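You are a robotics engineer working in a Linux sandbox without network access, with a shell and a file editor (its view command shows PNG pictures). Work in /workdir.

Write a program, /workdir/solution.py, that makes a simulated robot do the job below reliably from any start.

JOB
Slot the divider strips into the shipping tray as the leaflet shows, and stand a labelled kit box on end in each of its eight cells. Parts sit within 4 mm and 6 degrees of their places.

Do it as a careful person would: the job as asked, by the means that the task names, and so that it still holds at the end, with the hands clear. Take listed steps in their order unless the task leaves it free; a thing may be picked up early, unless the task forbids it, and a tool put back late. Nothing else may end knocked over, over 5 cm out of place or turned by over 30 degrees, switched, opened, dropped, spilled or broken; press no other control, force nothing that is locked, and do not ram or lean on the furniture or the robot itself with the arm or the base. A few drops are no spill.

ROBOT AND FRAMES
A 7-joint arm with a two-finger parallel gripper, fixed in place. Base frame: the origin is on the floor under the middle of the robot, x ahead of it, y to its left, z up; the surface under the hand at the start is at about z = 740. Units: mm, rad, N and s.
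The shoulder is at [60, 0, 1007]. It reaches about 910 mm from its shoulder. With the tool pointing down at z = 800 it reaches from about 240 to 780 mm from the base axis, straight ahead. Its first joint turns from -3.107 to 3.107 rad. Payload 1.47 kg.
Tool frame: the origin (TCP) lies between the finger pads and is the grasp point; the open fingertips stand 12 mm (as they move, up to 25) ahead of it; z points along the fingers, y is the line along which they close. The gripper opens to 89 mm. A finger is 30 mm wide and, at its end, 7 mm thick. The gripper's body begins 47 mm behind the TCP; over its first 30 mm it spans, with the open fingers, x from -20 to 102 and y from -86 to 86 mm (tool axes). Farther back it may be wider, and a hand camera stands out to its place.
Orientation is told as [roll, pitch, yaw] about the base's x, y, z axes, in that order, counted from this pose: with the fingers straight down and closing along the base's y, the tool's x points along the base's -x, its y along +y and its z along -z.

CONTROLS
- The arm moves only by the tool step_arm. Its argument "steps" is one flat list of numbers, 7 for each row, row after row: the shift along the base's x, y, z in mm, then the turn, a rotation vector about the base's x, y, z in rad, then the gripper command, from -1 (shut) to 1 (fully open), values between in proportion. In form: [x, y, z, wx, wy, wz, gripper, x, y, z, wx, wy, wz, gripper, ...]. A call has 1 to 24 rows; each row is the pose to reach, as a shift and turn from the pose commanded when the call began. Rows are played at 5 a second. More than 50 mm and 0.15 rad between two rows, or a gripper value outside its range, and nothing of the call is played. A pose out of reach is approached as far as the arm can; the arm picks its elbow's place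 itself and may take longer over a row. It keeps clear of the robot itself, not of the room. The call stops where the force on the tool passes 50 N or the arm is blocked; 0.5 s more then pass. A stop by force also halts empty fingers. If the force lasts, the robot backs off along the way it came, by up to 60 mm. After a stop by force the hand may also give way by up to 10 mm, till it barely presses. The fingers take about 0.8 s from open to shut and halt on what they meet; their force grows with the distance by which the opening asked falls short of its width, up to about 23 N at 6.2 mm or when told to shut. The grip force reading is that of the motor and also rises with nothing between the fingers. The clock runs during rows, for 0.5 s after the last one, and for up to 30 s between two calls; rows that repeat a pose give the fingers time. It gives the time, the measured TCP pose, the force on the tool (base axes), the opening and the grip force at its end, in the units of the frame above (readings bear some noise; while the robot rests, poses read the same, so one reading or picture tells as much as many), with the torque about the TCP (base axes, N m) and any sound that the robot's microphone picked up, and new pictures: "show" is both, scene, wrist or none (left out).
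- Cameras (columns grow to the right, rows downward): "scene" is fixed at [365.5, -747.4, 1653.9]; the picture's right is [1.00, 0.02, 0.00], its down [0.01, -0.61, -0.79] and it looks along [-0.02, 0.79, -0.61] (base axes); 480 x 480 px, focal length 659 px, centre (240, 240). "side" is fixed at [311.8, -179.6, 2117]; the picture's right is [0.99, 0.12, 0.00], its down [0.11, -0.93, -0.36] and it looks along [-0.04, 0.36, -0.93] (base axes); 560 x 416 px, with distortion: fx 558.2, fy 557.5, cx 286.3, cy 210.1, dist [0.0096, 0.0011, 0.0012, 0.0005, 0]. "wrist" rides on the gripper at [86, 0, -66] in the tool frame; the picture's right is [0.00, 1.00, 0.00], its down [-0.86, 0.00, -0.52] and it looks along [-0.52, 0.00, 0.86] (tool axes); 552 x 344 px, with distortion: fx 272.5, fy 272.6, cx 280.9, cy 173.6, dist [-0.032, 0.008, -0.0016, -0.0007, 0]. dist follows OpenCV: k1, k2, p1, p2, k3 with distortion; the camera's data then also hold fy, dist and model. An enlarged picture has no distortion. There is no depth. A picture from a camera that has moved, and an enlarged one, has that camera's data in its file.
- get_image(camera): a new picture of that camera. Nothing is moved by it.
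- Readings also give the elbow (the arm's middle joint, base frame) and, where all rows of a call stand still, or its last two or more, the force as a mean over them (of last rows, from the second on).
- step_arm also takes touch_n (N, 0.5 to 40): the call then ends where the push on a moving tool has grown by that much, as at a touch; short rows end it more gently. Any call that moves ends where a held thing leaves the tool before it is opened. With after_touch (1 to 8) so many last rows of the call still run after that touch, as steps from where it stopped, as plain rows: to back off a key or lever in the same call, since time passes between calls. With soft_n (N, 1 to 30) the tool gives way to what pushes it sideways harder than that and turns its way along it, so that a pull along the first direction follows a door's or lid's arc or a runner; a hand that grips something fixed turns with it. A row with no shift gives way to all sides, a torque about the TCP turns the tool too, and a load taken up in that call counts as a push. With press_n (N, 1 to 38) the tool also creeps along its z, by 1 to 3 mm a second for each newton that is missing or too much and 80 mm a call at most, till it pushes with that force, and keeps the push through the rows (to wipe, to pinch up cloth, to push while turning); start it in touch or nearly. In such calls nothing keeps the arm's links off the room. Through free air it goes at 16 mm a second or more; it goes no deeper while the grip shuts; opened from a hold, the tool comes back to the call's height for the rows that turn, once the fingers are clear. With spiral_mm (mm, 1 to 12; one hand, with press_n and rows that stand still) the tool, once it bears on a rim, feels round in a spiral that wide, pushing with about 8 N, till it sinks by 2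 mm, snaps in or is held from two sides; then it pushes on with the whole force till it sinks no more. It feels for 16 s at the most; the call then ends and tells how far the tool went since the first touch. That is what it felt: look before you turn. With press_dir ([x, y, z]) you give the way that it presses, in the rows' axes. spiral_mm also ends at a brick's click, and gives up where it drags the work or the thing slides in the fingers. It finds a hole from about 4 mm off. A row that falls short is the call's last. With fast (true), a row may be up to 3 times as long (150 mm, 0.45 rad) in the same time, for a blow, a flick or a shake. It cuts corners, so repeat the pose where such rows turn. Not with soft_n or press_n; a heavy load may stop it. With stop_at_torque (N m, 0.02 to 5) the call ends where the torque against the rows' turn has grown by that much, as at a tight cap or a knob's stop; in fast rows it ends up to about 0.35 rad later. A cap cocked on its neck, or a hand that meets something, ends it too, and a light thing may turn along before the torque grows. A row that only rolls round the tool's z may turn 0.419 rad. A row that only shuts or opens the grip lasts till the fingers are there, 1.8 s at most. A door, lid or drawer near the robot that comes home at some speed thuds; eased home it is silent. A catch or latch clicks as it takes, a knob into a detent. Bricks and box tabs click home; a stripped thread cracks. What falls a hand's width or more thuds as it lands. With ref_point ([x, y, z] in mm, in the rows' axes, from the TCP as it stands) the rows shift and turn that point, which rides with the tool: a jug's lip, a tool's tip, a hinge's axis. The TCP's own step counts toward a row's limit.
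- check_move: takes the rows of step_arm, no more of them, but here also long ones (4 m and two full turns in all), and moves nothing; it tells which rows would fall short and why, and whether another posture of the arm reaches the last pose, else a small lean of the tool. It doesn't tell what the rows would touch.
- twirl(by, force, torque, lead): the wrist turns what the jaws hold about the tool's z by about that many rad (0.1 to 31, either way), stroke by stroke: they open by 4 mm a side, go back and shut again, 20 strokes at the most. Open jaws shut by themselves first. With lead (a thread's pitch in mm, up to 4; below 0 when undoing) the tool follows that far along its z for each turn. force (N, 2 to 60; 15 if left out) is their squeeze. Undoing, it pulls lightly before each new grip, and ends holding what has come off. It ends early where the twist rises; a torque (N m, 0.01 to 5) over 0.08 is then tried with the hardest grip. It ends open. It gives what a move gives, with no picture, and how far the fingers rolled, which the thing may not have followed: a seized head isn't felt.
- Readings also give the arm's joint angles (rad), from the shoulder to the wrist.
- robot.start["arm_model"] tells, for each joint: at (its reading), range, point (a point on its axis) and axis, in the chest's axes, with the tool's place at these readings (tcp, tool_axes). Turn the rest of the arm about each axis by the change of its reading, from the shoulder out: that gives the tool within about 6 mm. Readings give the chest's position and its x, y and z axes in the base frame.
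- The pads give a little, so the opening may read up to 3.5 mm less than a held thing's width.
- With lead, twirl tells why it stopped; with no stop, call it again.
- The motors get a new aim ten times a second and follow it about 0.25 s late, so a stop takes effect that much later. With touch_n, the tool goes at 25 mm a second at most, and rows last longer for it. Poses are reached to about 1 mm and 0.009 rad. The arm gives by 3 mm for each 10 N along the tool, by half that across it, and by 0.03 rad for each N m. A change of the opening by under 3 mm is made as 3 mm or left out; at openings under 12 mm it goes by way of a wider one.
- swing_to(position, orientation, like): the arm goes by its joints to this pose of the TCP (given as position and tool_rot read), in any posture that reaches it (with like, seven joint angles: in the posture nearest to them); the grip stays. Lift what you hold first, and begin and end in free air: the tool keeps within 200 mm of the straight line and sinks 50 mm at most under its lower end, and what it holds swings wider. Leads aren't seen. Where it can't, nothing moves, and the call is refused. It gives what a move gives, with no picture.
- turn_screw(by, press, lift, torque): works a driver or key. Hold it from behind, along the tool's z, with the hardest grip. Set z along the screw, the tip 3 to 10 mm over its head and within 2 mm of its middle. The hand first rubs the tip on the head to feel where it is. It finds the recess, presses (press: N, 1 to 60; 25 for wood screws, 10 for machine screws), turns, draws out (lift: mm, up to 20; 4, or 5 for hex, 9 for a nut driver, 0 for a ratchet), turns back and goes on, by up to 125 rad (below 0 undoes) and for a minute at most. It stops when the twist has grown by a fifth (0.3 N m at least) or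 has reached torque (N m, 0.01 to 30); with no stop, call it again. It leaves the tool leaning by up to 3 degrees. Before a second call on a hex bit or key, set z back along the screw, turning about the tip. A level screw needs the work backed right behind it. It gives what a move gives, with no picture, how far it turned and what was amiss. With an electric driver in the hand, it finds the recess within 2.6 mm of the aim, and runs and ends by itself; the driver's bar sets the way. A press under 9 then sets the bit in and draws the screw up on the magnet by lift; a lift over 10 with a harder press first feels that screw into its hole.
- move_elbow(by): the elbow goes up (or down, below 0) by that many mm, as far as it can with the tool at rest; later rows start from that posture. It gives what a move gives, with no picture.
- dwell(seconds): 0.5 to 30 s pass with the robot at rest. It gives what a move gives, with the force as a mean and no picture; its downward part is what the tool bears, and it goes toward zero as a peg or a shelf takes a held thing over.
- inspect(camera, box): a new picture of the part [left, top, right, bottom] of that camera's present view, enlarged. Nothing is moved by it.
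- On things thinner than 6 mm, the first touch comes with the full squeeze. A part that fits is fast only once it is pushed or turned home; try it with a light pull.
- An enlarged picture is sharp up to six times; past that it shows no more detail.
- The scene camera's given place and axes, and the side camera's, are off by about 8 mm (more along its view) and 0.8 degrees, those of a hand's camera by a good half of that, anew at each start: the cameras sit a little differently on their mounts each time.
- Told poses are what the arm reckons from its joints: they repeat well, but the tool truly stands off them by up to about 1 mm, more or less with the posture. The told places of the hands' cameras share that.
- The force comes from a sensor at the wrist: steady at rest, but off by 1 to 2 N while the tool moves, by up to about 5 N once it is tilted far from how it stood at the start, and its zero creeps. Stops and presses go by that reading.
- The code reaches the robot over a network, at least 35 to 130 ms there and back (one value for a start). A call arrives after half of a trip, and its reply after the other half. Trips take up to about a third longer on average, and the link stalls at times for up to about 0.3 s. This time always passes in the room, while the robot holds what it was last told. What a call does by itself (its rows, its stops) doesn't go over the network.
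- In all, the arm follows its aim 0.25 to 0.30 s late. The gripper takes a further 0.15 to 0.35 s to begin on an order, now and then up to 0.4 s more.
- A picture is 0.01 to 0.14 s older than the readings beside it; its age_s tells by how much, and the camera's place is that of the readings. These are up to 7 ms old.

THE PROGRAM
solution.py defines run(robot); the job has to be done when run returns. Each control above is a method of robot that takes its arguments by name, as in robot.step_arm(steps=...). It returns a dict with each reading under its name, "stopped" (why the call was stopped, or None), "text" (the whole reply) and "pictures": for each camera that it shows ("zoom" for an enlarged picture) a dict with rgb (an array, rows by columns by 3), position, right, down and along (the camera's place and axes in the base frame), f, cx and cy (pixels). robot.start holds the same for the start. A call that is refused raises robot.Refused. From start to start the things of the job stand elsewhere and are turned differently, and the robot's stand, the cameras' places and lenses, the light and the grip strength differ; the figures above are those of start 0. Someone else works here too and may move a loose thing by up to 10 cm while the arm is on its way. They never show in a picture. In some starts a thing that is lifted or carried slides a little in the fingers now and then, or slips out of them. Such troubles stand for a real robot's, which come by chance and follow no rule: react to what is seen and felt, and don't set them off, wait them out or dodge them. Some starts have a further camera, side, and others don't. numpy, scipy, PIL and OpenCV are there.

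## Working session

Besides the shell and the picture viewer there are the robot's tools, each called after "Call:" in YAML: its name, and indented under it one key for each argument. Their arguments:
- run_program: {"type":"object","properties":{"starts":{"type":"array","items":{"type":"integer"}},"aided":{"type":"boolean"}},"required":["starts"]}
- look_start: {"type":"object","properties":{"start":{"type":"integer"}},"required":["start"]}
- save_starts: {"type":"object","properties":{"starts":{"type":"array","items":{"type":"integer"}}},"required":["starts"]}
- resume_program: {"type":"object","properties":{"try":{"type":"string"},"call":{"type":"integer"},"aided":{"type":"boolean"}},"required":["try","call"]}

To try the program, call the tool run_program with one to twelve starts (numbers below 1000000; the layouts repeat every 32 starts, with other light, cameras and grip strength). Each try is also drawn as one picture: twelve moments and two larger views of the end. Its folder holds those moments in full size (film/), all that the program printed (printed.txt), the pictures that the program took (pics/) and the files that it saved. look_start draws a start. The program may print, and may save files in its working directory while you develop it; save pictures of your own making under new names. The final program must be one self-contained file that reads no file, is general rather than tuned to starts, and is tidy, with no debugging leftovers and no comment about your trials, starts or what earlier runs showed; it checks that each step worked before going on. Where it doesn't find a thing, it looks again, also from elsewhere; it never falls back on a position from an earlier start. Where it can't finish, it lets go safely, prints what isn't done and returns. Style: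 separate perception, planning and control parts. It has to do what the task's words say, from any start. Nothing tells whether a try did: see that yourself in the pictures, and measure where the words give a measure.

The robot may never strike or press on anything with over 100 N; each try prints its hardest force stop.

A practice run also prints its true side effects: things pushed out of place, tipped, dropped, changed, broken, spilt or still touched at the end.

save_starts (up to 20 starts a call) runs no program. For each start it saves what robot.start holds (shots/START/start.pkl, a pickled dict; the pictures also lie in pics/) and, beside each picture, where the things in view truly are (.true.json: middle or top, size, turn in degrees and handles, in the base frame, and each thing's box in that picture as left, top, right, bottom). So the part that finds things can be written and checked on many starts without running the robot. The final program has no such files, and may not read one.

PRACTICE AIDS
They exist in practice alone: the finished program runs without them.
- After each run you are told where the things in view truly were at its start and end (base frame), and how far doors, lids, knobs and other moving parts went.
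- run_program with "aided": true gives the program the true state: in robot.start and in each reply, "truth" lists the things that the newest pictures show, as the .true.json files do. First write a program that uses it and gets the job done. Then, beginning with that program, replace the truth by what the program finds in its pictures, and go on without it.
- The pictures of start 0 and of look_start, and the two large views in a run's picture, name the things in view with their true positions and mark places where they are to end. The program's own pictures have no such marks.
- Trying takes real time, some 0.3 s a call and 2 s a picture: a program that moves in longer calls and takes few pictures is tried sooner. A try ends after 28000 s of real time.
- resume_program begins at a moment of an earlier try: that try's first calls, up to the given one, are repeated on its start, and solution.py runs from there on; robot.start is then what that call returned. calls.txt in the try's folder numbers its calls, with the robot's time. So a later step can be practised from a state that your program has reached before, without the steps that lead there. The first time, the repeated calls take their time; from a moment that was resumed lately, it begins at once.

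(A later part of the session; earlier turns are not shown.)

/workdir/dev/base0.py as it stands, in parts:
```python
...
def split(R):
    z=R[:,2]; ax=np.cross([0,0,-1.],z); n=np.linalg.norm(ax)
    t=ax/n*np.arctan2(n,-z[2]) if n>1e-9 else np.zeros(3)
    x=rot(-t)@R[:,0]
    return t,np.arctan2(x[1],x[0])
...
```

Call:
run_program:
  starts: [20,21,22,23,24,25,26,27,28,29,30,31]

```text
start 20: the program ran to its end; ended at 1898 s after 925 calls; force stops 0; side effects: none; picture: runs/071_start20/film.png
truly, at the start (base frame, mm): shipping tray middle [421.0, 351.0, 775.0], turned -45.0 degrees; white divider strip middle [554.0, 105.0, 789.0], turned -72.0 degrees; beige divider strip middle [611.0, 123.0, 789.0], turned -72.0 degrees; beige divider strip middle [669.0, 141.0, 789.0], turned -72.0 degrees; beige divider strip middle [726.0, 159.0, 789.0], turned -72.0 degrees; labelled kit box middle [204.0, 360.0, 815.0], turned -47.0 degrees; labelled kit box middle [245.0, 466.0, 815.0], turned -65.0 degrees; labelled kit box middle [300.0, 519.0, 815.0], turned -45.0 degrees; labelled kit box middle [409.0, 622.0, 815.0], turned -25.0 degrees; labelled kit box middle [82.0, 506.0, 815.0], turned -51.0 degrees; labelled kit box middle [137.0, 570.0, 815.0], turned -38.0 degrees; labelled kit box middle [189.0, 624.0, 815.0], turned -36.0 degrees; labelled kit box middle [332.0, 718.0, 815.0], turned -58.0 degrees; leaflet middle [692.0, 432.0, 873.0], turned -45.0 degrees; strip holder middle [640.0, 132.0, 751.0], turned -72.0 degrees
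truly, at the end (base frame, mm): shipping tray middle [422.0, 349.0, 775.0], turned -45.0 degrees; white divider strip middle [422.0, 349.0, 791.0], turned 45.0 degrees; beige divider strip middle [457.0, 385.0, 791.0], turned -45.0 degrees; beige divider strip middle [422.0, 350.0, 791.0], turned -45.0 degrees; beige divider strip middle [387.0, 314.0, 791.0], turned -45.0 degrees; labelled kit box middle [402.0, 404.0, 820.0], turned -45.0 degrees; labelled kit box middle [437.0, 440.0, 820.0], turned -45.0 degrees; labelled kit box middle [479.0, 330.0, 820.0], turned -45.0 degrees; labelled kit box middle [407.0, 257.0, 820.0], turned -46.0 degrees; labelled kit box middle [442.0, 293.0, 820.0], turned -44.0 degrees; labelled kit box middle [331.0, 334.0, 820.0], turned -43.0 degrees; labelled kit box middle [366.0, 369.0, 820.0], turned -44.0 degrees; labelled kit box middle [514.0, 365.0, 820.0], turned -45.0 degrees; leaflet middle [692.0, 432.0, 873.0], turned -45.0 degrees
Looking again: the arm stopped in row 6: the held thing left the tool; the commanded pose is now the measured one.
Looking again: the arm stopped in row 7: the held thing left the tool; the commanded pose is now the measured one.
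The four strips and the eight boxes are in the tray.

start 21: the program ran to its end; ended at 687 s after 413 calls; force stops 0; side effects: none; picture: runs/071_start21/film.png
truly, at the start (base frame, mm): shipping tray middle [452.0, 340.0, 775.0], turned -49.0 degrees; white divider strip middle [581.0, 91.0, 789.0], turned -53.0 degrees; beige divider strip middle [629.0, 127.0, 789.0], turned -53.0 degrees; beige divider strip middle [677.0, 164.0, 789.0], turned -53.0 degrees; beige divider strip middle [724.0, 200.0, 789.0], turned -53.0 degrees; labelled kit box middle [188.0, 427.0, 815.0], turned -49.0 degrees; labelled kit box middle [251.0, 469.0, 815.0], turned -36.0 degrees; labelled kit box middle [298.0, 530.0, 815.0], turned -46.0 degrees; labelled kit box middle [395.0, 632.0, 815.0], turned -36.0 degrees; labelled kit box middle [62.0, 511.0, 815.0], turned -35.0 degrees; labelled kit box middle [121.0, 571.0, 815.0], turned -33.0 degrees; labelled kit box middle [167.0, 622.0, 815.0], turned -48.0 degrees; labelled kit box middle [247.0, 703.0, 815.0], turned 81.0 degrees; leaflet middle [685.0, 445.0, 873.0], turned -45.0 degrees; strip holder middle [653.0, 146.0, 751.0], turned -53.0 degrees
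truly, at the end (base frame, mm): shipping tray middle [452.0, 339.0, 775.0], turned -48.0 degrees; white divider strip middle [453.0, 339.0, 791.0], turned 42.0 degrees; beige divider strip middle [489.0, 372.0, 791.0], turned -48.0 degrees; beige divider strip middle [452.0, 339.0, 791.0], turned -48.0 degrees; beige divider strip middle [415.0, 306.0, 791.0], turned -48.0 degrees; labelled kit box middle [397.0, 361.0, 820.0], turned -48.0 degrees; labelled kit box middle [473.0, 429.0, 820.0], turned -48.0 degrees; labelled kit box middle [436.0, 395.0, 820.0], turned -50.0 degrees; labelled kit box middle [362.0, 327.0, 820.0], turned -48.0 degrees; labelled kit box middle [469.0, 282.0, 820.0], turned -47.0 degrees; labelled kit box middle [507.0, 315.0, 820.0], turned -50.0 degrees; labelled kit box middle [544.0, 349.0, 820.0], turned -48.0 degrees; labelled kit box middle [433.0, 248.0, 820.0], turned -49.0 degrees; leaflet middle [685.0, 445.0, 873.0], turned -45.0 degrees
The four strips and the eight boxes are in the tray.

start 22: the program ran to its end; ended at 624 s after 391 calls; force stops 0; side effects: none; picture: runs/071_start22/film.png
truly, at the start (base frame, mm): shipping tray middle [426.0, 288.0, 775.0], turned -46.0 degrees; white divider strip middle [581.0, 79.0, 789.0], turned -45.0 degrees; beige divider strip middle [623.0, 121.0, 789.0], turned -45.0 degrees; beige divider strip middle [666.0, 164.0, 789.0], turned -45.0 degrees; beige divider strip middle [708.0, 206.0, 789.0], turned -45.0 degrees; labelled kit box middle [221.0, 383.0, 815.0], turned -64.0 degrees; labelled kit box middle [301.0, 422.0, 815.0], turned -49.0 degrees; labelled kit box middle [339.0, 486.0, 815.0], turned -41.0 degrees; labelled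 kit box middle [386.0, 558.0, 815.0], turned -63.0 degrees; labelled kit box middle [126.0, 480.0, 815.0], turned -27.0 degrees; labelled kit box middle [200.0, 528.0, 815.0], turned -53.0 degrees; labelled kit box middle [251.0, 571.0, 815.0], turned -44.0 degrees; labelled kit box middle [312.0, 667.0, 815.0], turned -153.0 degrees
truly, at the end (base frame, mm): shipping tray middle [426.0, 287.0, 775.0], turned -45.0 degrees; white divider strip middle [427.0, 287.0, 791.0], turned 45.0 degrees; beige divider strip middle [463.0, 322.0, 791.0], turned -45.0 degrees; beige divider strip middle [426.0, 287.0, 791.0], turned -46.0 degrees; beige divider strip middle [391.0, 252.0, 791.0], turned -45.0 degrees; labelled kit box middle [371.0, 308.0, 820.0], turned -47.0 degrees; labelled kit box middle [442.0, 378.0, 820.0], turned -45.0 degrees; labelled kit box middle [406.0, 343.0, 820.0], turned -46.0 degrees; labelled kit box middle [335.0, 272.0, 820.0], turned -45.0 degrees; labelled kit box middle [447.0, 232.0, 820.0], turned -46.0 degrees; labelled kit box middle [517.0, 302.0, 820.0], turned -45.0 degrees; labelled kit box middle [480.0, 267.0, 820.0], turned -46.0 degrees; labelled kit box middle [410.0, 196.0, 820.0], turned -45.0 degrees; leaflet middle [723.0, 395.0, 873.0], turned -45.0 degrees; strip holder middle [645.0, 143.0, 751.0], turned -45.0 degrees
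The four strips and the eight boxes are in the tray.

start 23: the program ran to its end; ended at 678 s after 399 calls; force stops 0; side effects: none; picture: runs/071_start23/film.png
truly, at the start (base frame, mm): shipping tray middle [439.0, 294.0, 775.0], turned -44.0 degrees; white divider strip middle [510.0, 24.0, 789.0], turned -75.0 degrees; beige divider strip middle [568.0, 39.0, 789.0], turned -75.0 degrees; beige divider strip middle [626.0, 55.0, 789.0], turned -75.0 degrees; beige divider strip middle [684.0, 70.0, 789.0], turned -75.0 degrees; labelled kit box middle [205.0, 326.0, 815.0], turned -51.0 degrees; labelled kit box middle [259.0, 382.0, 815.0], turned -38.0 degrees; labelled kit box middle [292.0, 454.0, 815.0], turned -43.0 degrees; labelled kit box middle [383.0, 527.0, 815.0], turned -61.0 degrees; labelled kit box middle [56.0, 455.0, 815.0], turned -44.0 degrees; labelled kit box middle [151.0, 472.0, 815.0], turned -54.0 degrees; labelled kit box middle [162.0, 555.0, 815.0], turned -46.0 degrees; labelled kit box middle [233.0, 636.0, 815.0], turned -77.0 degrees; strip holder middle [597.0, 47.0, 751.0], turned -75.0 degrees; leaflet middle [698.0, 357.0, 873.0], turned -44.0 degrees
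truly, at the end (base frame, mm): shipping tray middle [440.0, 295.0, 775.0], turned -44.0 degrees; white divider strip middle [440.0, 295.0, 791.0], turned 46.0 degrees; beige divider strip middle [475.0, 330.0, 791.0], turned -44.0 degrees; beige divider strip middle [440.0, 295.0, 791.0], turned -44.0 degrees; beige divider strip middle [405.0, 259.0, 791.0], turned -44.0 degrees; labelled kit box middle [383.0, 314.0, 820.0], turned -44.0 degrees; labelled kit box middle [454.0, 386.0, 820.0], turned -45.0 degrees; labelled kit box middle [420.0, 348.0, 820.0], turned -45.0 degrees; labelled kit box middle [350.0, 278.0, 820.0], turned -46.0 degrees; labelled kit box middle [425.0, 203.0, 820.0], turned -44.0 degrees; labelled kit box middle [530.0, 311.0, 820.0], turned -45.0 degrees; labelled kit box middle [495.0, 276.0, 820.0], turned -43.0 degrees; labelled kit box middle [460.0, 242.0, 820.0], turned -44.0 degrees; leaflet middle [698.0, 357.0, 873.0], turned -44.0 degrees
The four strips and the eight boxes are in the tray.

start 24: the program ran to its end; ended at 632 s after 403 calls; force stops 0; side effects: none; picture: runs/071_start24/film.png
truly, at the start (base frame, mm): shipping tray middle [471.0, 256.0, 775.0], turned -41.0 degrees; white divider strip middle [645.0, 1.0, 789.0], turned -26.0 degrees; beige divider strip middle [671.0, 55.0, 789.0], turned -26.0 degrees; beige divider strip middle [697.0, 109.0, 789.0], turned -26.0 degrees; beige divider strip middle [723.0, 163.0, 789.0], turned -26.0 degrees; labelled kit box middle [250.0, 345.0, 815.0], turned -51.0 degrees; labelled kit box middle [301.0, 391.0, 815.0], turned -44.0 degrees; labelled kit box middle [359.0, 459.0, 815.0], turned -56.0 degrees; labelled kit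 box middle [428.0, 497.0, 815.0], turned -44.0 degrees; labelled kit box middle [157.0, 424.0, 815.0], turned -51.0 degrees; labelled kit box middle [204.0, 507.0, 815.0], turned -41.0 degrees; labelled kit box middle [258.0, 564.0, 815.0], turned -37.0 degrees; labelled kit box middle [449.0, 613.0, 815.0], turned -29.0 degrees
truly, at the end (base frame, mm): shipping tray middle [472.0, 257.0, 775.0], turned -41.0 degrees; white divider strip middle [472.0, 258.0, 791.0], turned 49.0 degrees; beige divider strip middle [439.0, 220.0, 791.0], turned -41.0 degrees; beige divider strip middle [471.0, 257.0, 791.0], turned -41.0 degrees; beige divider strip middle [504.0, 295.0, 791.0], turned -41.0 degrees; labelled kit box middle [414.0, 273.0, 820.0], turned -42.0 degrees; labelled kit box middle [481.0, 349.0, 820.0], turned -41.0 degrees; labelled kit box middle [448.0, 311.0, 820.0], turned -42.0 degrees; labelled kit box middle [381.0, 235.0, 820.0], turned -42.0 degrees; labelled kit box middle [561.0, 279.0, 820.0], turned -41.0 degrees; labelled kit box middle [529.0, 241.0, 820.0], turned -42.0 degrees; labelled kit box middle [496.0, 204.0, 820.0], turned -41.0 degrees; labelled kit box middle [463.0, 167.0, 820.0], turned -41.0 degrees
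The four strips and the eight boxes are in the tray.

start 25: the program ran to its end; ended at 1105 s after 600 calls; force stops 0; side effects: none; picture: runs/071_start25/film.png
truly, at the start (base frame, mm): shipping tray middle [363.0, 350.0, 775.0], turned -38.0 degrees; white divider strip middle [496.0, 77.0, 789.0], turned -52.0 degrees; beige divider strip middle [544.0, 114.0, 789.0], turned -52.0 degrees; beige divider strip middle [591.0, 151.0, 789.0], turned -52.0 degrees; beige divider strip middle [639.0, 188.0, 789.0], turned -52.0 degrees; labelled kit box middle [131.0, 442.0, 815.0], turned -72.0 degrees; labelled kit box middle [213.0, 500.0, 815.0], turned -52.0 degrees; labelled kit box middle [279.0, 563.0, 815.0], turned -46.0 degrees; labelled kit box middle [442.0, 647.0, 815.0], turned -67.0 degrees; labelled kit box middle [27.0, 575.0, 815.0], turned -33.0 degrees; labelled kit box middle [128.0, 588.0, 815.0], turned -46.0 degrees; labelled kit box middle [171.0, 646.0, 815.0], turned -43.0 degrees; labelled kit box middle [277.0, 695.0, 815.0], turned -61.0 degrees
truly, at the end (base frame, mm): shipping tray middle [363.0, 351.0, 775.0], turned -38.0 degrees; white divider strip middle [363.0, 352.0, 791.0], turned 52.0 degrees; beige divider strip middle [394.0, 390.0, 791.0], turned -38.0 degrees; beige divider strip middle [363.0, 351.0, 791.0], turned -38.0 degrees; beige divider strip middle [333.0, 313.0, 791.0], turned -38.0 degrees; labelled kit box middle [306.0, 365.0, 820.0], turned -38.0 degrees; labelled kit box middle [368.0, 444.0, 820.0], turned -38.0 degrees; labelled kit box middle [336.0, 404.0, 820.0], turned -40.0 degrees; labelled kit box middle [420.0, 339.0, 820.0], turned -38.0 degrees;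 labelled kit box middle [452.0, 377.0, 820.0], turned -38.0 degrees; labelled kit box middle [276.0, 327.0, 820.0], turned -39.0 degrees; labelled kit box middle [359.0, 261.0, 820.0], turned -39.0 degrees; labelled kit box middle [387.0, 300.0, 820.0], turned -38.0 degrees
Looking again: the arm stopped in row 9: the held thing left the tool; the commanded pose is now the measured one.
The four strips and the eight boxes are in the tray.

start 26: the program ran to its end; ended at 680 s after 427 calls; force stops 0; side effects: none; picture: runs/071_start26/film.png
truly, at the start (base frame, mm): shipping tray middle [508.0, 366.0, 775.0], turned -46.0 degrees; white divider strip middle [573.0, 59.0, 789.0], turned -47.0 degrees; beige divider strip middle [616.0, 100.0, 789.0], turned -47.0 degrees; beige divider strip middle [660.0, 141.0, 789.0], turned -47.0 degrees; beige divider strip middle [704.0, 182.0, 789.0], turned -47.0 degrees; labelled kit box middle [261.0, 435.0, 815.0], turned -43.0 degrees; labelled kit box middle [333.0, 456.0, 815.0], turned -48.0 degrees; labelled kit box middle [396.0, 512.0, 815.0], turned -48.0 degrees; labelled kit box middle [469.0, 586.0, 815.0], turned -50.0 degrees; labelled kit box middle [135.0, 503.0, 815.0], turned -39.0 degrees; labelled kit box middle [201.0, 575.0, 815.0], turned -28.0 degrees; labelled kit box middle [266.0, 629.0, 815.0], turned -44.0 degrees; labelled kit box middle [356.0, 672.0, 815.0], turned -160.0 degrees; leaflet middle [743.0, 445.0, 873.0], turned -45.0 degrees; strip holder middle [638.0, 120.0, 751.0], turned -47.0 degrees
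truly, at the end (base frame, mm): shipping tray middle [509.0, 367.0, 775.0], turned -45.0 degrees; white divider strip middle [509.0, 367.0, 791.0], turned 45.0 degrees; beige divider strip middle [473.0, 332.0, 791.0], turned -45.0 degrees; beige divider strip middle [509.0, 367.0, 791.0], turned -45.0 degrees; beige divider strip middle [544.0, 402.0, 791.0], turned -45.0 degrees; labelled kit box middle [454.0, 387.0, 820.0], turned -44.0 degrees; labelled kit box middle [489.0, 422.0, 820.0], turned -46.0 degrees; labelled kit box middle [525.0, 458.0, 820.0], turned -45.0 degrees; labelled kit box middle [420.0, 351.0, 820.0], turned -45.0 degrees; labelled kit box middle [494.0, 276.0, 820.0], turned -47.0 degrees; labelled kit box middle [563.0, 346.0, 820.0], turned -44.0 degrees; labelled kit box middle [600.0, 380.0, 820.0], turned -45.0 degrees; labelled kit box middle [528.0, 311.0, 820.0], turned -45.0 degrees
The four strips and the eight boxes are in the tray.

start 27: the program ran to its end; ended at 624 s after 381 calls; force stops 0; side effects: none; picture: runs/071_start27/film.png
truly, at the start (base frame, mm): shipping tray middle [490.0, 240.0, 775.0], turned -43.0 degrees; white divider strip middle [624.0, 28.0, 789.0], turned -49.0 degrees; beige divider strip middle [670.0, 67.0, 789.0], turned -49.0 degrees; beige divider strip middle [715.0, 106.0, 789.0], turned -49.0 degrees; beige divider strip middle [761.0, 145.0, 789.0], turned -49.0 degrees; labelled kit box middle [280.0, 338.0, 815.0], turned -38.0 degrees; labelled kit box middle [321.0, 396.0, 815.0], turned -47.0 degrees; labelled kit box middle [370.0, 445.0, 815.0], turned -56.0 degrees; labelled kit box middle [496.0, 542.0, 815.0], turned -55.0 degrees; labelled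 kit box middle [171.0, 423.0, 815.0], turned -41.0 degrees; labelled kit box middle [194.0, 501.0, 815.0], turned -53.0 degrees; labelled kit box middle [245.0, 549.0, 815.0], turned -50.0 degrees; labelled kit box middle [391.0, 633.0, 815.0], turned -67.0 degrees; strip holder middle [692.0, 87.0, 751.0], turned -49.0 degrees
truly, at the end (base frame, mm): shipping tray middle [490.0, 240.0, 775.0], turned -43.0 degrees; white divider strip middle [490.0, 240.0, 791.0], turned 47.0 degrees; beige divider strip middle [524.0, 276.0, 791.0], turned -43.0 degrees; beige divider strip middle [489.0, 240.0, 791.0], turned -43.0 degrees; beige divider strip middle [456.0, 203.0, 791.0], turned 138.0 degrees; labelled kit box middle [467.0, 295.0, 820.0], turned -41.0 degrees; labelled kit box middle [501.0, 332.0, 820.0], turned -43.0 degrees; labelled kit box middle [433.0, 258.0, 820.0], turned -43.0 degrees; labelled kit box middle [399.0, 221.0, 820.0], turned -43.0 degrees; labelled kit box middle [579.0, 259.0, 820.0], turned -43.0 degrees; labelled kit box middle [512.0, 185.0, 820.0], turned -43.0 degrees; labelled kit box middle [547.0, 222.0, 820.0], turned -44.0 degrees; labelled kit box middle [478.0, 149.0, 820.0], turned -43.0 degrees; leaflet middle [742.0, 384.0, 873.0], turned -47.0 degrees
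The four strips and the eight boxes are in the tray.

start 28: the program ran to its end; ended at 679 s after 443 calls; force stops 0; side effects: none; picture: runs/071_start28/film.png
truly, at the start (base frame, mm): shipping tray middle [464.0, 324.0, 775.0], turned -45.0 degrees; white divider strip middle [617.0, -6.0, 789.0], turned -27.0 degrees; beige divider strip middle [644.0, 48.0, 789.0], turned -27.0 degrees; beige divider strip middle [671.0, 101.0, 789.0], turned -27.0 degrees; beige divider strip middle [698.0, 155.0, 789.0], turned -27.0 degrees; labelled kit box middle [288.0, 279.0, 815.0], turned -42.0 degrees; labelled kit box middle [270.0, 429.0, 815.0], turned -29.0 degrees; labelled kit box middle [349.0, 481.0, 815.0], turned -44.0 degrees; labelled kit box middle [554.0, 547.0, 815.0], turned -52.0 degrees; labelled kit box middle [132.0, 484.0, 815.0], turned -58.0 degrees; labelled kit box middle [166.0, 568.0, 815.0], turned -38.0 degrees; labelled kit box middle [241.0, 589.0, 815.0], turned -45.0 degrees; labelled kit box middle [444.0, 576.0, 815.0], turned -133.0 degrees
truly, at the end (base frame, mm): shipping tray middle [462.0, 325.0, 775.0], turned -45.0 degrees; white divider strip middle [462.0, 325.0, 791.0], turned 45.0 degrees; beige divider strip middle [428.0, 290.0, 791.0], turned -45.0 degrees; beige divider strip middle [462.0, 325.0, 791.0], turned -45.0 degrees; beige divider strip middle [498.0, 360.0, 791.0], turned -45.0 degrees; labelled kit box middle [479.0, 417.0, 820.0], turned -45.0 degrees; labelled kit box middle [407.0, 346.0, 820.0], turned -45.0 degrees; labelled kit box middle [442.0, 379.0, 820.0], turned -45.0 degrees; labelled kit box middle [554.0, 340.0, 820.0], turned -45.0 degrees;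 labelled kit box middle [517.0, 304.0, 820.0], turned -47.0 degrees; labelled kit box middle [447.0, 234.0, 820.0], turned -47.0 degrees; labelled kit box middle [483.0, 269.0, 820.0], turned -46.0 degrees; labelled kit box middle [372.0, 310.0, 820.0], turned -46.0 degrees
The four strips and the eight boxes are in the tray.

start 29: the program ran to its end; ended at 802 s after 497 calls; force stops 0; side effects: none; picture: runs/071_start29/film.png
truly, at the start (base frame, mm): shipping tray middle [483.0, 197.0, 775.0], turned -47.0 degrees; white divider strip middle [603.0, -30.0, 789.0], turned -52.0 degrees; beige divider strip middle [651.0, 7.0, 789.0], turned -52.0 degrees; beige divider strip middle [698.0, 43.0, 789.0], turned -52.0 degrees; beige divider strip middle [745.0, 80.0, 789.0], turned -52.0 degrees; labelled kit box middle [242.0, 271.0, 815.0], turned -57.0 degrees; labelled kit box middle [305.0, 330.0, 815.0], turned -30.0 degrees; labelled kit box middle [369.0, 388.0, 815.0], turned -44.0 degrees; labelled kit box middle [481.0, 477.0, 815.0], turned -41.0 degrees; labelled kit box middle [127.0, 385.0, 815.0], turned -47.0 degrees; labelled kit box middle [228.0, 428.0, 815.0], turned -42.0 degrees; labelled kit box middle [277.0, 535.0, 815.0], turned -45.0 degrees; labelled kit box middle [398.0, 605.0, 815.0], turned 16.0 degrees; leaflet middle [757.0, 286.0, 873.0], turned -44.0 degrees
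truly, at the end (base frame, mm): shipping tray middle [483.0, 197.0, 775.0], turned -47.0 degrees; white divider strip middle [484.0, 197.0, 791.0], turned 43.0 degrees; beige divider strip middle [520.0, 231.0, 791.0], turned -47.0 degrees; beige divider strip middle [483.0, 197.0, 791.0], turned -47.0 degrees; beige divider strip middle [447.0, 163.0, 791.0], turned -47.0 degrees; labelled kit box middle [428.0, 220.0, 820.0], turned -47.0 degrees; labelled kit box middle [464.0, 253.0, 820.0], turned -48.0 degrees; labelled kit box middle [502.0, 287.0, 820.0], turned -47.0 degrees; labelled kit box middle [393.0, 187.0, 820.0], turned -47.0 degrees; labelled kit box middle [538.0, 175.0, 820.0], turned -49.0 degrees; labelled kit box middle [574.0, 210.0, 820.0], turned -47.0 degrees; labelled kit box middle [465.0, 109.0, 820.0], turned -47.0 degrees; labelled kit box middle [504.0, 141.0, 820.0], turned -47.0 degrees; leaflet middle [757.0, 286.0, 873.0], turned -44.0 degrees; strip holder middle [674.0, 24.0, 751.0], turned -52.0 degrees
Looking again: the arm stopped in row 8: the held thing left the tool; the commanded pose is now the measured one.
The four strips and the eight boxes are in the tray.

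start 30: the program ran to its end; ended at 754 s after 446 calls; force stops 0; side effects: none; picture: runs/071_start30/film.png
truly, at the start (base frame, mm): shipping tray middle [469.0, 330.0, 775.0], turned -45.0 degrees; white divider strip middle [614.0, 70.0, 789.0], turned -32.0 degrees; beige divider strip middle [645.0, 121.0, 789.0], turned -32.0 degrees; beige divider strip middle [677.0, 172.0, 789.0], turned -32.0 degrees; beige divider strip middle [708.0, 223.0, 789.0], turned -32.0 degrees; labelled kit box middle [238.0, 405.0, 815.0], turned -53.0 degrees; labelled kit box middle [310.0, 467.0, 815.0], turned -49.0 degrees; labelled kit box middle [380.0, 504.0, 815.0], turned -57.0 degrees; labelled kit box middle [534.0, 626.0, 815.0], turned -24.0 degrees; labelled kit box middle [134.0, 536.0, 815.0], turned -31.0 degrees; labelled kit box middle [219.0, 566.0, 815.0], turned -29.0 degrees; labelled kit box middle [312.0, 637.0, 815.0], turned -50.0 degrees; labelled kit box middle [453.0, 733.0, 815.0], turned 93.0 degrees
truly, at the end (base frame, mm): shipping tray middle [470.0, 330.0, 775.0], turned -44.0 degrees; white divider strip middle [470.0, 330.0, 791.0], turned 46.0 degrees; beige divider strip middle [436.0, 294.0, 791.0], turned -44.0 degrees; beige divider strip middle [505.0, 366.0, 791.0], turned -44.0 degrees; beige divider strip middle [470.0, 330.0, 791.0], turned -44.0 degrees; labelled kit box middle [414.0, 349.0, 820.0], turned -45.0 degrees; labelled kit box middle [449.0, 385.0, 820.0], turned -43.0 degrees; labelled kit box middle [485.0, 420.0, 820.0], turned -45.0 degrees; labelled kit box middle [491.0, 275.0, 820.0], turned -46.0 degrees; labelled kit box middle [526.0, 309.0, 820.0], turned -43.0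 degrees; labelled kit box middle [378.0, 314.0, 820.0], turned -45.0 degrees; labelled kit box middle [561.0, 347.0, 820.0], turned -45.0 degrees; labelled kit box middle [457.0, 237.0, 820.0], turned -44.0 degrees
The four strips and the eight boxes are in the tray.

start 31: the program ran to its end; ended at 689 s after 422 calls; force stops 0; side effects: none; picture: runs/071_start31/film.png
truly, at the start (base frame, mm): shipping tray middle [567.0, 214.0, 775.0], turned -45.0 degrees; white divider strip middle [735.0, -82.0, 789.0], turned -16.0 degrees; beige divider strip middle [751.0, -25.0, 789.0], turned -16.0 degrees; beige divider strip middle [768.0, 33.0, 789.0], turned -16.0 degrees; beige divider strip middle [784.0, 91.0, 789.0], turned -16.0 degrees; labelled kit box middle [348.0, 212.0, 815.0], turned -42.0 degrees; labelled kit box middle [387.0, 293.0, 815.0], turned -66.0 degrees; labelled kit box middle [440.0, 365.0, 815.0], turned -56.0 degrees; labelled kit box middle [562.0, 469.0, 815.0], turned -65.0 degrees; labelled kit box middle [256.0, 337.0, 815.0], turned -28.0 degrees; labelled kit box middle [281.0, 431.0, 815.0], turned -39.0 degrees; labelled kit box middle [341.0, 464.0, 815.0], turned -41.0 degrees; labelled kit box middle [470.0, 597.0, 815.0], turned -54.0 degrees
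truly, at the end (base frame, mm): shipping tray middle [568.0, 214.0, 775.0], turned -45.0 degrees; white divider strip middle [568.0, 214.0, 791.0], turned 45.0 degrees; beige divider strip middle [532.0, 179.0, 791.0], turned -45.0 degrees; beige divider strip middle [568.0, 214.0, 791.0], turned -45.0 degrees; beige divider strip middle [603.0, 249.0, 791.0], turned 135.0 degrees; labelled kit box middle [512.0, 236.0, 820.0], turned -44.0 degrees; labelled kit box middle [584.0, 306.0, 820.0], turned -44.0 degrees; labelled kit box middle [548.0, 270.0, 820.0], turned -47.0 degrees; labelled kit box middle [477.0, 199.0, 820.0], turned -47.0 degrees; labelled kit box middle [660.0, 229.0, 820.0], turned -45.0 degrees; labelled kit box middle [587.0, 159.0, 820.0], turned -46.0 degrees; labelled kit box middle [623.0, 192.0, 820.0], turned -45.0 degrees; labelled kit box middle [553.0, 124.0, 820.0], turned -45.0 degrees
The four strips and the eight boxes are in the tray.
```

```bash
cd /workdir && md5sum solution.py runs/071_start20/solution.py keep/final_070.py && python3 - <<'E'
import numpy as np
# per start: tray, white, 3 beige, 8 boxes (x y turn), as reported at the end of each try
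D={160:"355 356 -45 355 357 44 319 321 135 355 356 135 390 391 134 300 378 -45 371 448 -46 335 413 -44 264 343 -46 374 302 -45 410 335 -47 445 371 -45 339 266 -45",
166:"537 257 -48 537 258 42 573 291 -48 537 257 -48 500 224 132 446 245 -49 556 347 -47 519 314 -48 482 281 -49 554 203 -47 627 269 -48 590 236 -48 518 169 -48",
20:"422 349 -45 422 349 45 457 385 -45 422 350 -45 387 314 -45 402 404 -45 437 440 -45 479 330 -45 407 257 -46 442 293 -44 331 334 -43 366 369 -44 514 365 -45",
21:"452 339 -48 453 339 42 489 372 -48 452 339 -48 415 306 -48 397 361 -48 473 429 -48 436 395 -50 362 327 -48 469 282 -47 507 315 -50 544 349 -48 433 248 -49",
22:"426 287 -45 427 287 45 463 322 -45 426 287 -46 391 252 -45 371 308 -47 442 378 -45 406 343 -46 335 272 -45 447 232 -46 517 302 -45 480 267 -46 410 196 -45",
23:"440 295 -44 440 295 46 475 330 -44 440 295 -44 405 259 -44 383 314 -44 454 386 -45 420 348 -45 350 278 -46 425 203 -44 530 311 -45 495 276 -43 460 242 -44",
24:"472 257 -41 472 258 49 439 220 -41 471 257 -41 504 295 -41 414 273 -42 481 349 -41 448 311 -42 381 235 -42 561 279 -41 529 241 -42 496 204 -41 463 167 -41",
25:"363 351 -38 363 352 52 394 390 -38 363 351 -38 333 313 -38 306 365 -38 368 444 -38 336 404 -40 420 339 -38 452 377 -38 276 327 -39 359 261 -39 387 300 -38",
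26:"509 367 -45 509 367 45 473 332 -45 509 367 -45 544 402 -45 454 387 -44 489 422 -46 525 458 -45 420 351 -45 494 276 -47 563 346 -44 600 380 -45 528 311 -45",
27:"490 240 -43 490 240 47 524 276 -43 489 240 -43 456 203 138 467 295 -41 501 332 -43 433 258 -43 399 221 -43 579 259 -43 512 185 -43 547 222 -44 478 149 -43",
28:"462 325 -45 462 325 45 428 290 -45 462 325 -45 498 360 -45 479 417 -45 407 346 -45 442 379 -45 554 340 -45 517 304 -47 447 234 -47 483 269 -46 372 310 -46",
29:"483 197 -47 484 197 43 520 231 -47 483 197 -47 447 163 -47 428 220 -47 464 253 -48 502 287 -47 393 187 -47 538 175 -49 574 210 -47 465 109 -47 504 141 -47",
30:"470 330 -44 470 330 46 436 294 -44 505 366 -44 470 330 -44 414 349 -45 449 385 -43 485 420 -45 491 275 -46 526 309 -43 378 314 -45 561 347 -45 457 237 -44",
31:"568 214 -45 568 214 45 532 179 -45 568 214 -45 603 249 135 512 236 -44 584 306 -44 548 270 -47 477 199 -47 660 229 -45 587 159 -46 623 192 -45 553 124 -45"}
cells=np.array([(x,y) for x in(-53.5,53.5) for y in(-75,-25,25,75)]); rows=np.array([(0,-50),(0,0),(0,50)])
for s,t in D.items():
    a=np.array(t.split(),float).reshape(-1,3); w=np.radians(a[0,2]); p=(a[1:,:2]-a[0,:2])@np.array([[np.cos(w),-np.sin(w)],[np.sin(w),np.cos(w)]]); y=a[1:,2]-a[0,2]
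    db=np.linalg.norm(p[4:,None]-cells,axis=2); ds=np.linalg.norm(p[1:4,None]-rows,axis=2)
    ang=max(abs(y[0]%180-90),*abs((y[1:4]+90)%180-90),*abs((y[4:]+180)%360-180))
    print(s,'cells',len(set(db.argmin(1))),'rows',len(set(ds.argmin(1))),'box %.1f strip %.1f mm, %d deg'%(db.min(1).max(),max(ds.min(1).max(),np.linalg.norm(p[0])),ang))
E
for s in 20 25 29; do echo == $s; head -2 runs/071_start$s/calls.txt | cut -c1-200; grep -n -i "left the\|thud" runs/071_start$s/calls.txt | cut -c1-200; done
python3 - <<'E'
import glob
from PIL import Image, ImageDraw
M=Image.new('RGB',(1600,1200))
for k,s in enumerate(range(20,32)):
    fs=sorted(glob.glob(f'/workdir/runs/071_start{s}/pics/*_zoom.png'),key=lambda f:int(f.split('/')[-1].split('_')[0]))
    im=Image.open(fs[-1]).convert('RGB'); im.thumbnail((400,400)); ImageDraw.Draw(im).text((4,4),str(s),fill=(255,255,0)); M.paste(im,(k%4*400,k//4*400))
M.save('/workdir/viz/ends071.png')
E
```

```text
bb2a992042181c0712adccfd56cc606e  solution.py
bb2a992042181c0712adccfd56cc606e  runs/071_start20/solution.py
bb2a992042181c0712adccfd56cc606e  keep/final_070.py
160 cells 8 rows 3 box 2.2 strip 1.0 mm, 2 deg
166 cells 8 rows 3 box 2.5 strip 1.3 mm, 1 deg
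20 cells 8 rows 3 box 1.9 strip 1.0 mm, 2 deg
21 cells 8 rows 3 box 2.2 strip 1.0 mm, 2 deg
22 cells 8 rows 3 box 1.5 strip 1.7 mm, 2 deg
23 cells 8 rows 3 box 2.4 strip 1.0 mm, 2 deg
24 cells 8 rows 3 box 1.7 strip 1.0 mm, 1 deg
25 cells 8 rows 3 box 3.2 strip 1.6 mm, 2 deg
26 cells 8 rows 3 box 2.2 strip 0.7 mm, 2 deg
27 cells 8 rows 3 box 1.4 strip 1.0 mm, 2 deg
28 cells 8 rows 3 box 2.1 strip 1.4 mm, 2 deg
29 cells 8 rows 3 box 2.8 strip 1.0 mm, 2 deg
30 cells 8 rows 3 box 2.0 strip 0.7 mm, 2 deg
31 cells 8 rows 3 box 1.9 strip 0.7 mm, 2 deg
== 20
1 2.0 s step_arm
2 3.8 s swing_to
== 25
1 1.9 s step_arm
2 3.3 s swing_to
== 29
1 1.6 s step_arm
2 3.2 s swing_to
```

View /workdir/runs/071_start20/film.png

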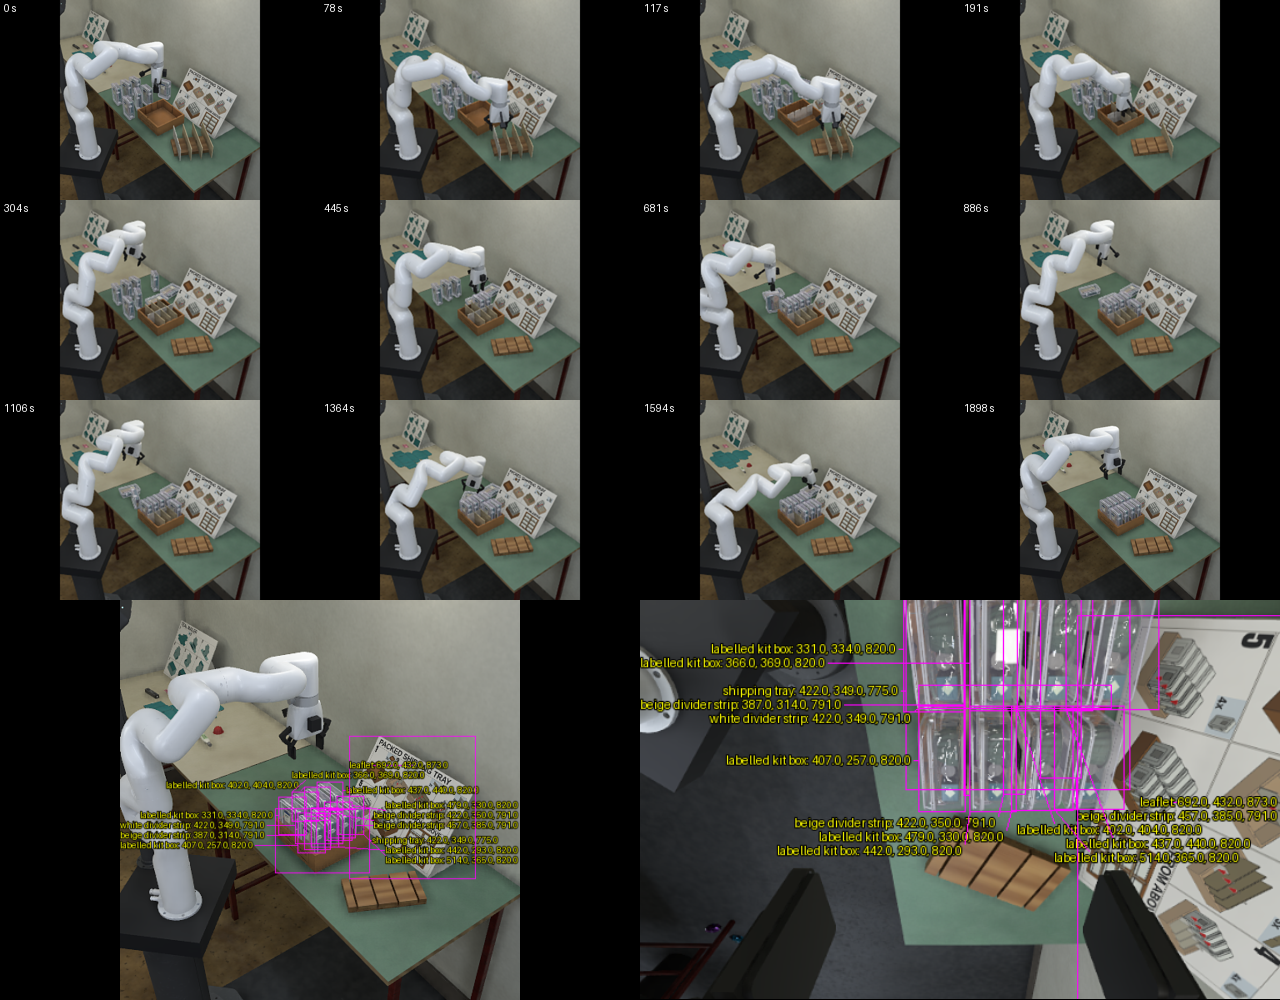

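View /workdir/runs/071_start25/film.png

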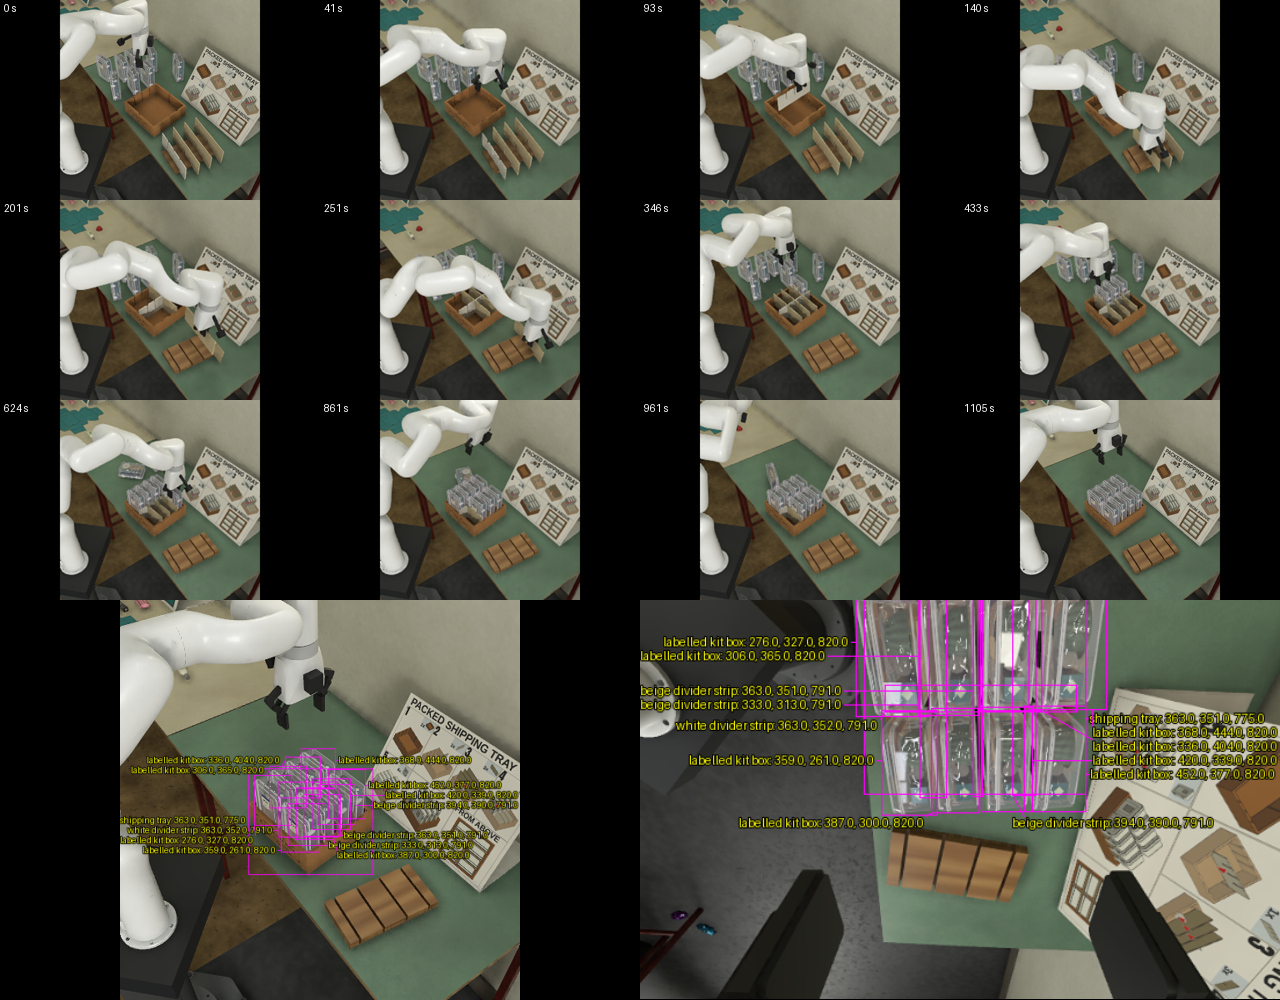

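View /workdir/runs/071_start29/film.png

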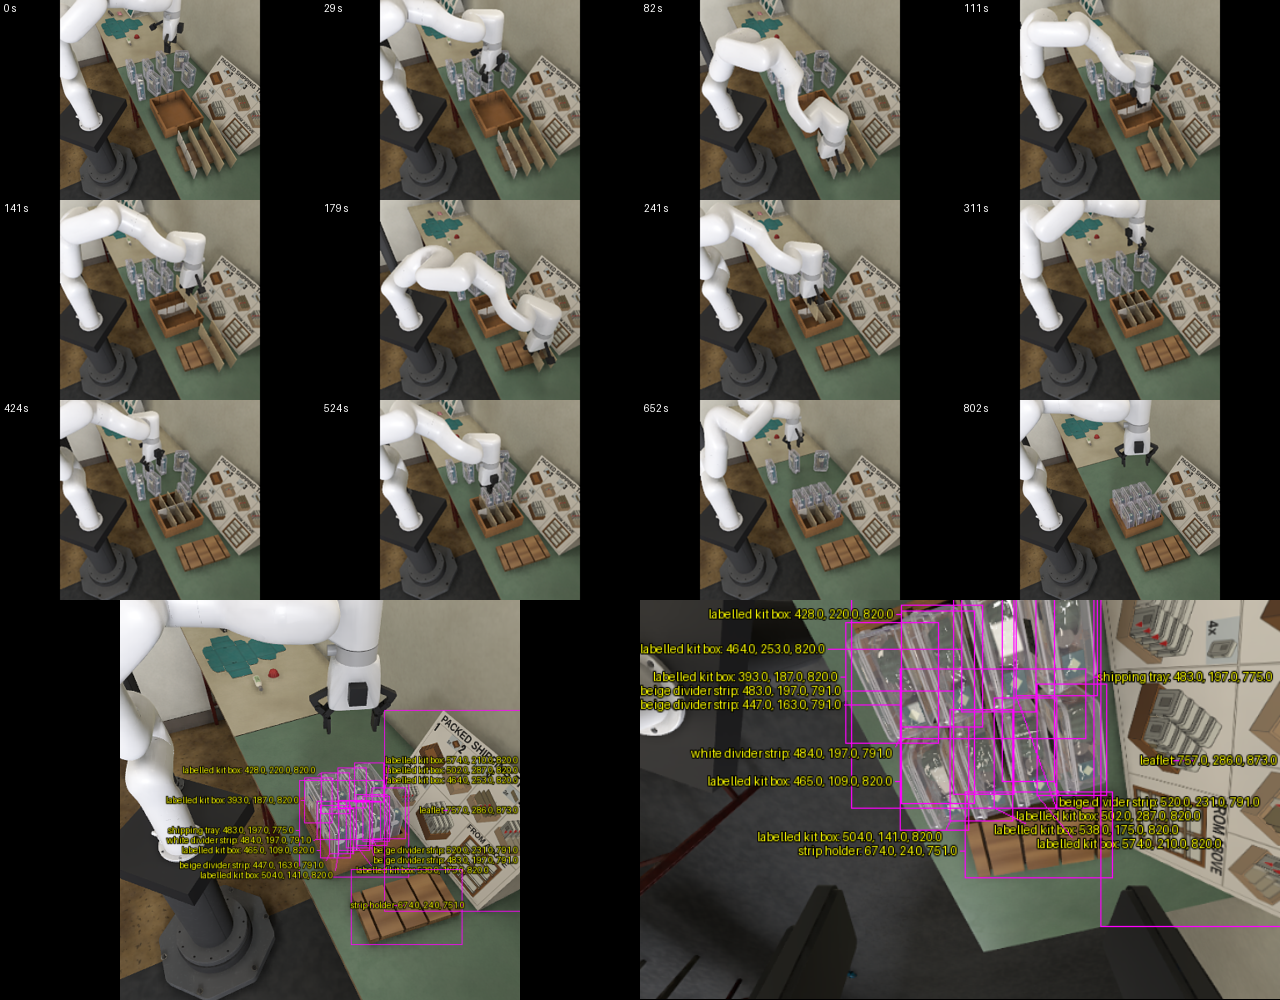

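```bash
cd /workdir && for s in 20 25 29; do echo "== $s: $(grep swing_to runs/071_start$s/calls.txt | awk '{printf "#%s@%ds ", $1, $2}')"; done; ls runs/071_start29/pics | head -8 | tr '\n' ' '; grep -vE "step_arm$|inspect$|swing_to$|move_elbow$" runs/071_start2[059]/calls.txt | head -5
python3 - <<'E'
import glob
from PIL import Image, ImageDraw
rows=[]
for s in (20,25,29):
    d=f'/workdir/runs/071_start{s}'
    calls=[l.split() for l in open(d+'/calls.txt')]
    fs=sorted(glob.glob(d+'/pics/*_zoom.png'),key=lambda f:int(f.split('/')[-1].split('_')[0]))
    ins=[i for i,c in enumerate(calls) if c[3]=='inspect']
    print(s,len(fs),len(ins))
    for i,c in enumerate(calls):
        if c[3]=='swing_to' and 5<i<len(calls)-3:
            k=sum(j<i for j in ins)
            if k<=len(fs): rows.append((f'{s} {c[1]}s',fs[k-1]))
M=Image.new('RGB',(6*250,250*-(-len(rows)//6)))
for k,(t,f) in enumerate(rows):
    im=Image.open(f).convert('RGB'); im.thumbnail((250,250)); ImageDraw.Draw(im).text((4,4),t,fill=(255,0,0)); M.paste(im,(k%6*250,k//6*250))
M.save('/workdir/viz/drops071.png')
E
```

```text
== 20: #2@3s #80@153s #158@280s #322@570s #404@729s #416@764s #455@867s #495@974s #525@1050s #539@1080s #541@1083s #621@1245s #634@1290s #664@1364s #676@1392s #678@1395s #774@1574s #787@1612s #817@1684s #828@1711s #830@1714s #925@1897s 
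== 25: #2@3s #305@517s #358@634s #409@713s #470@828s #500@900s #514@931s #516@934s #598@1098s #600@1105s 
== 29: #2@3s #94@169s #182@298s #379@627s #497@801s 
000_scene.json 000_scene.png 000_side.json 000_side.png 000_wrist.json 000_wrist.png 005_zoom.json 005_zoom.png 20 320 320
25 212 212
29 181 181
```

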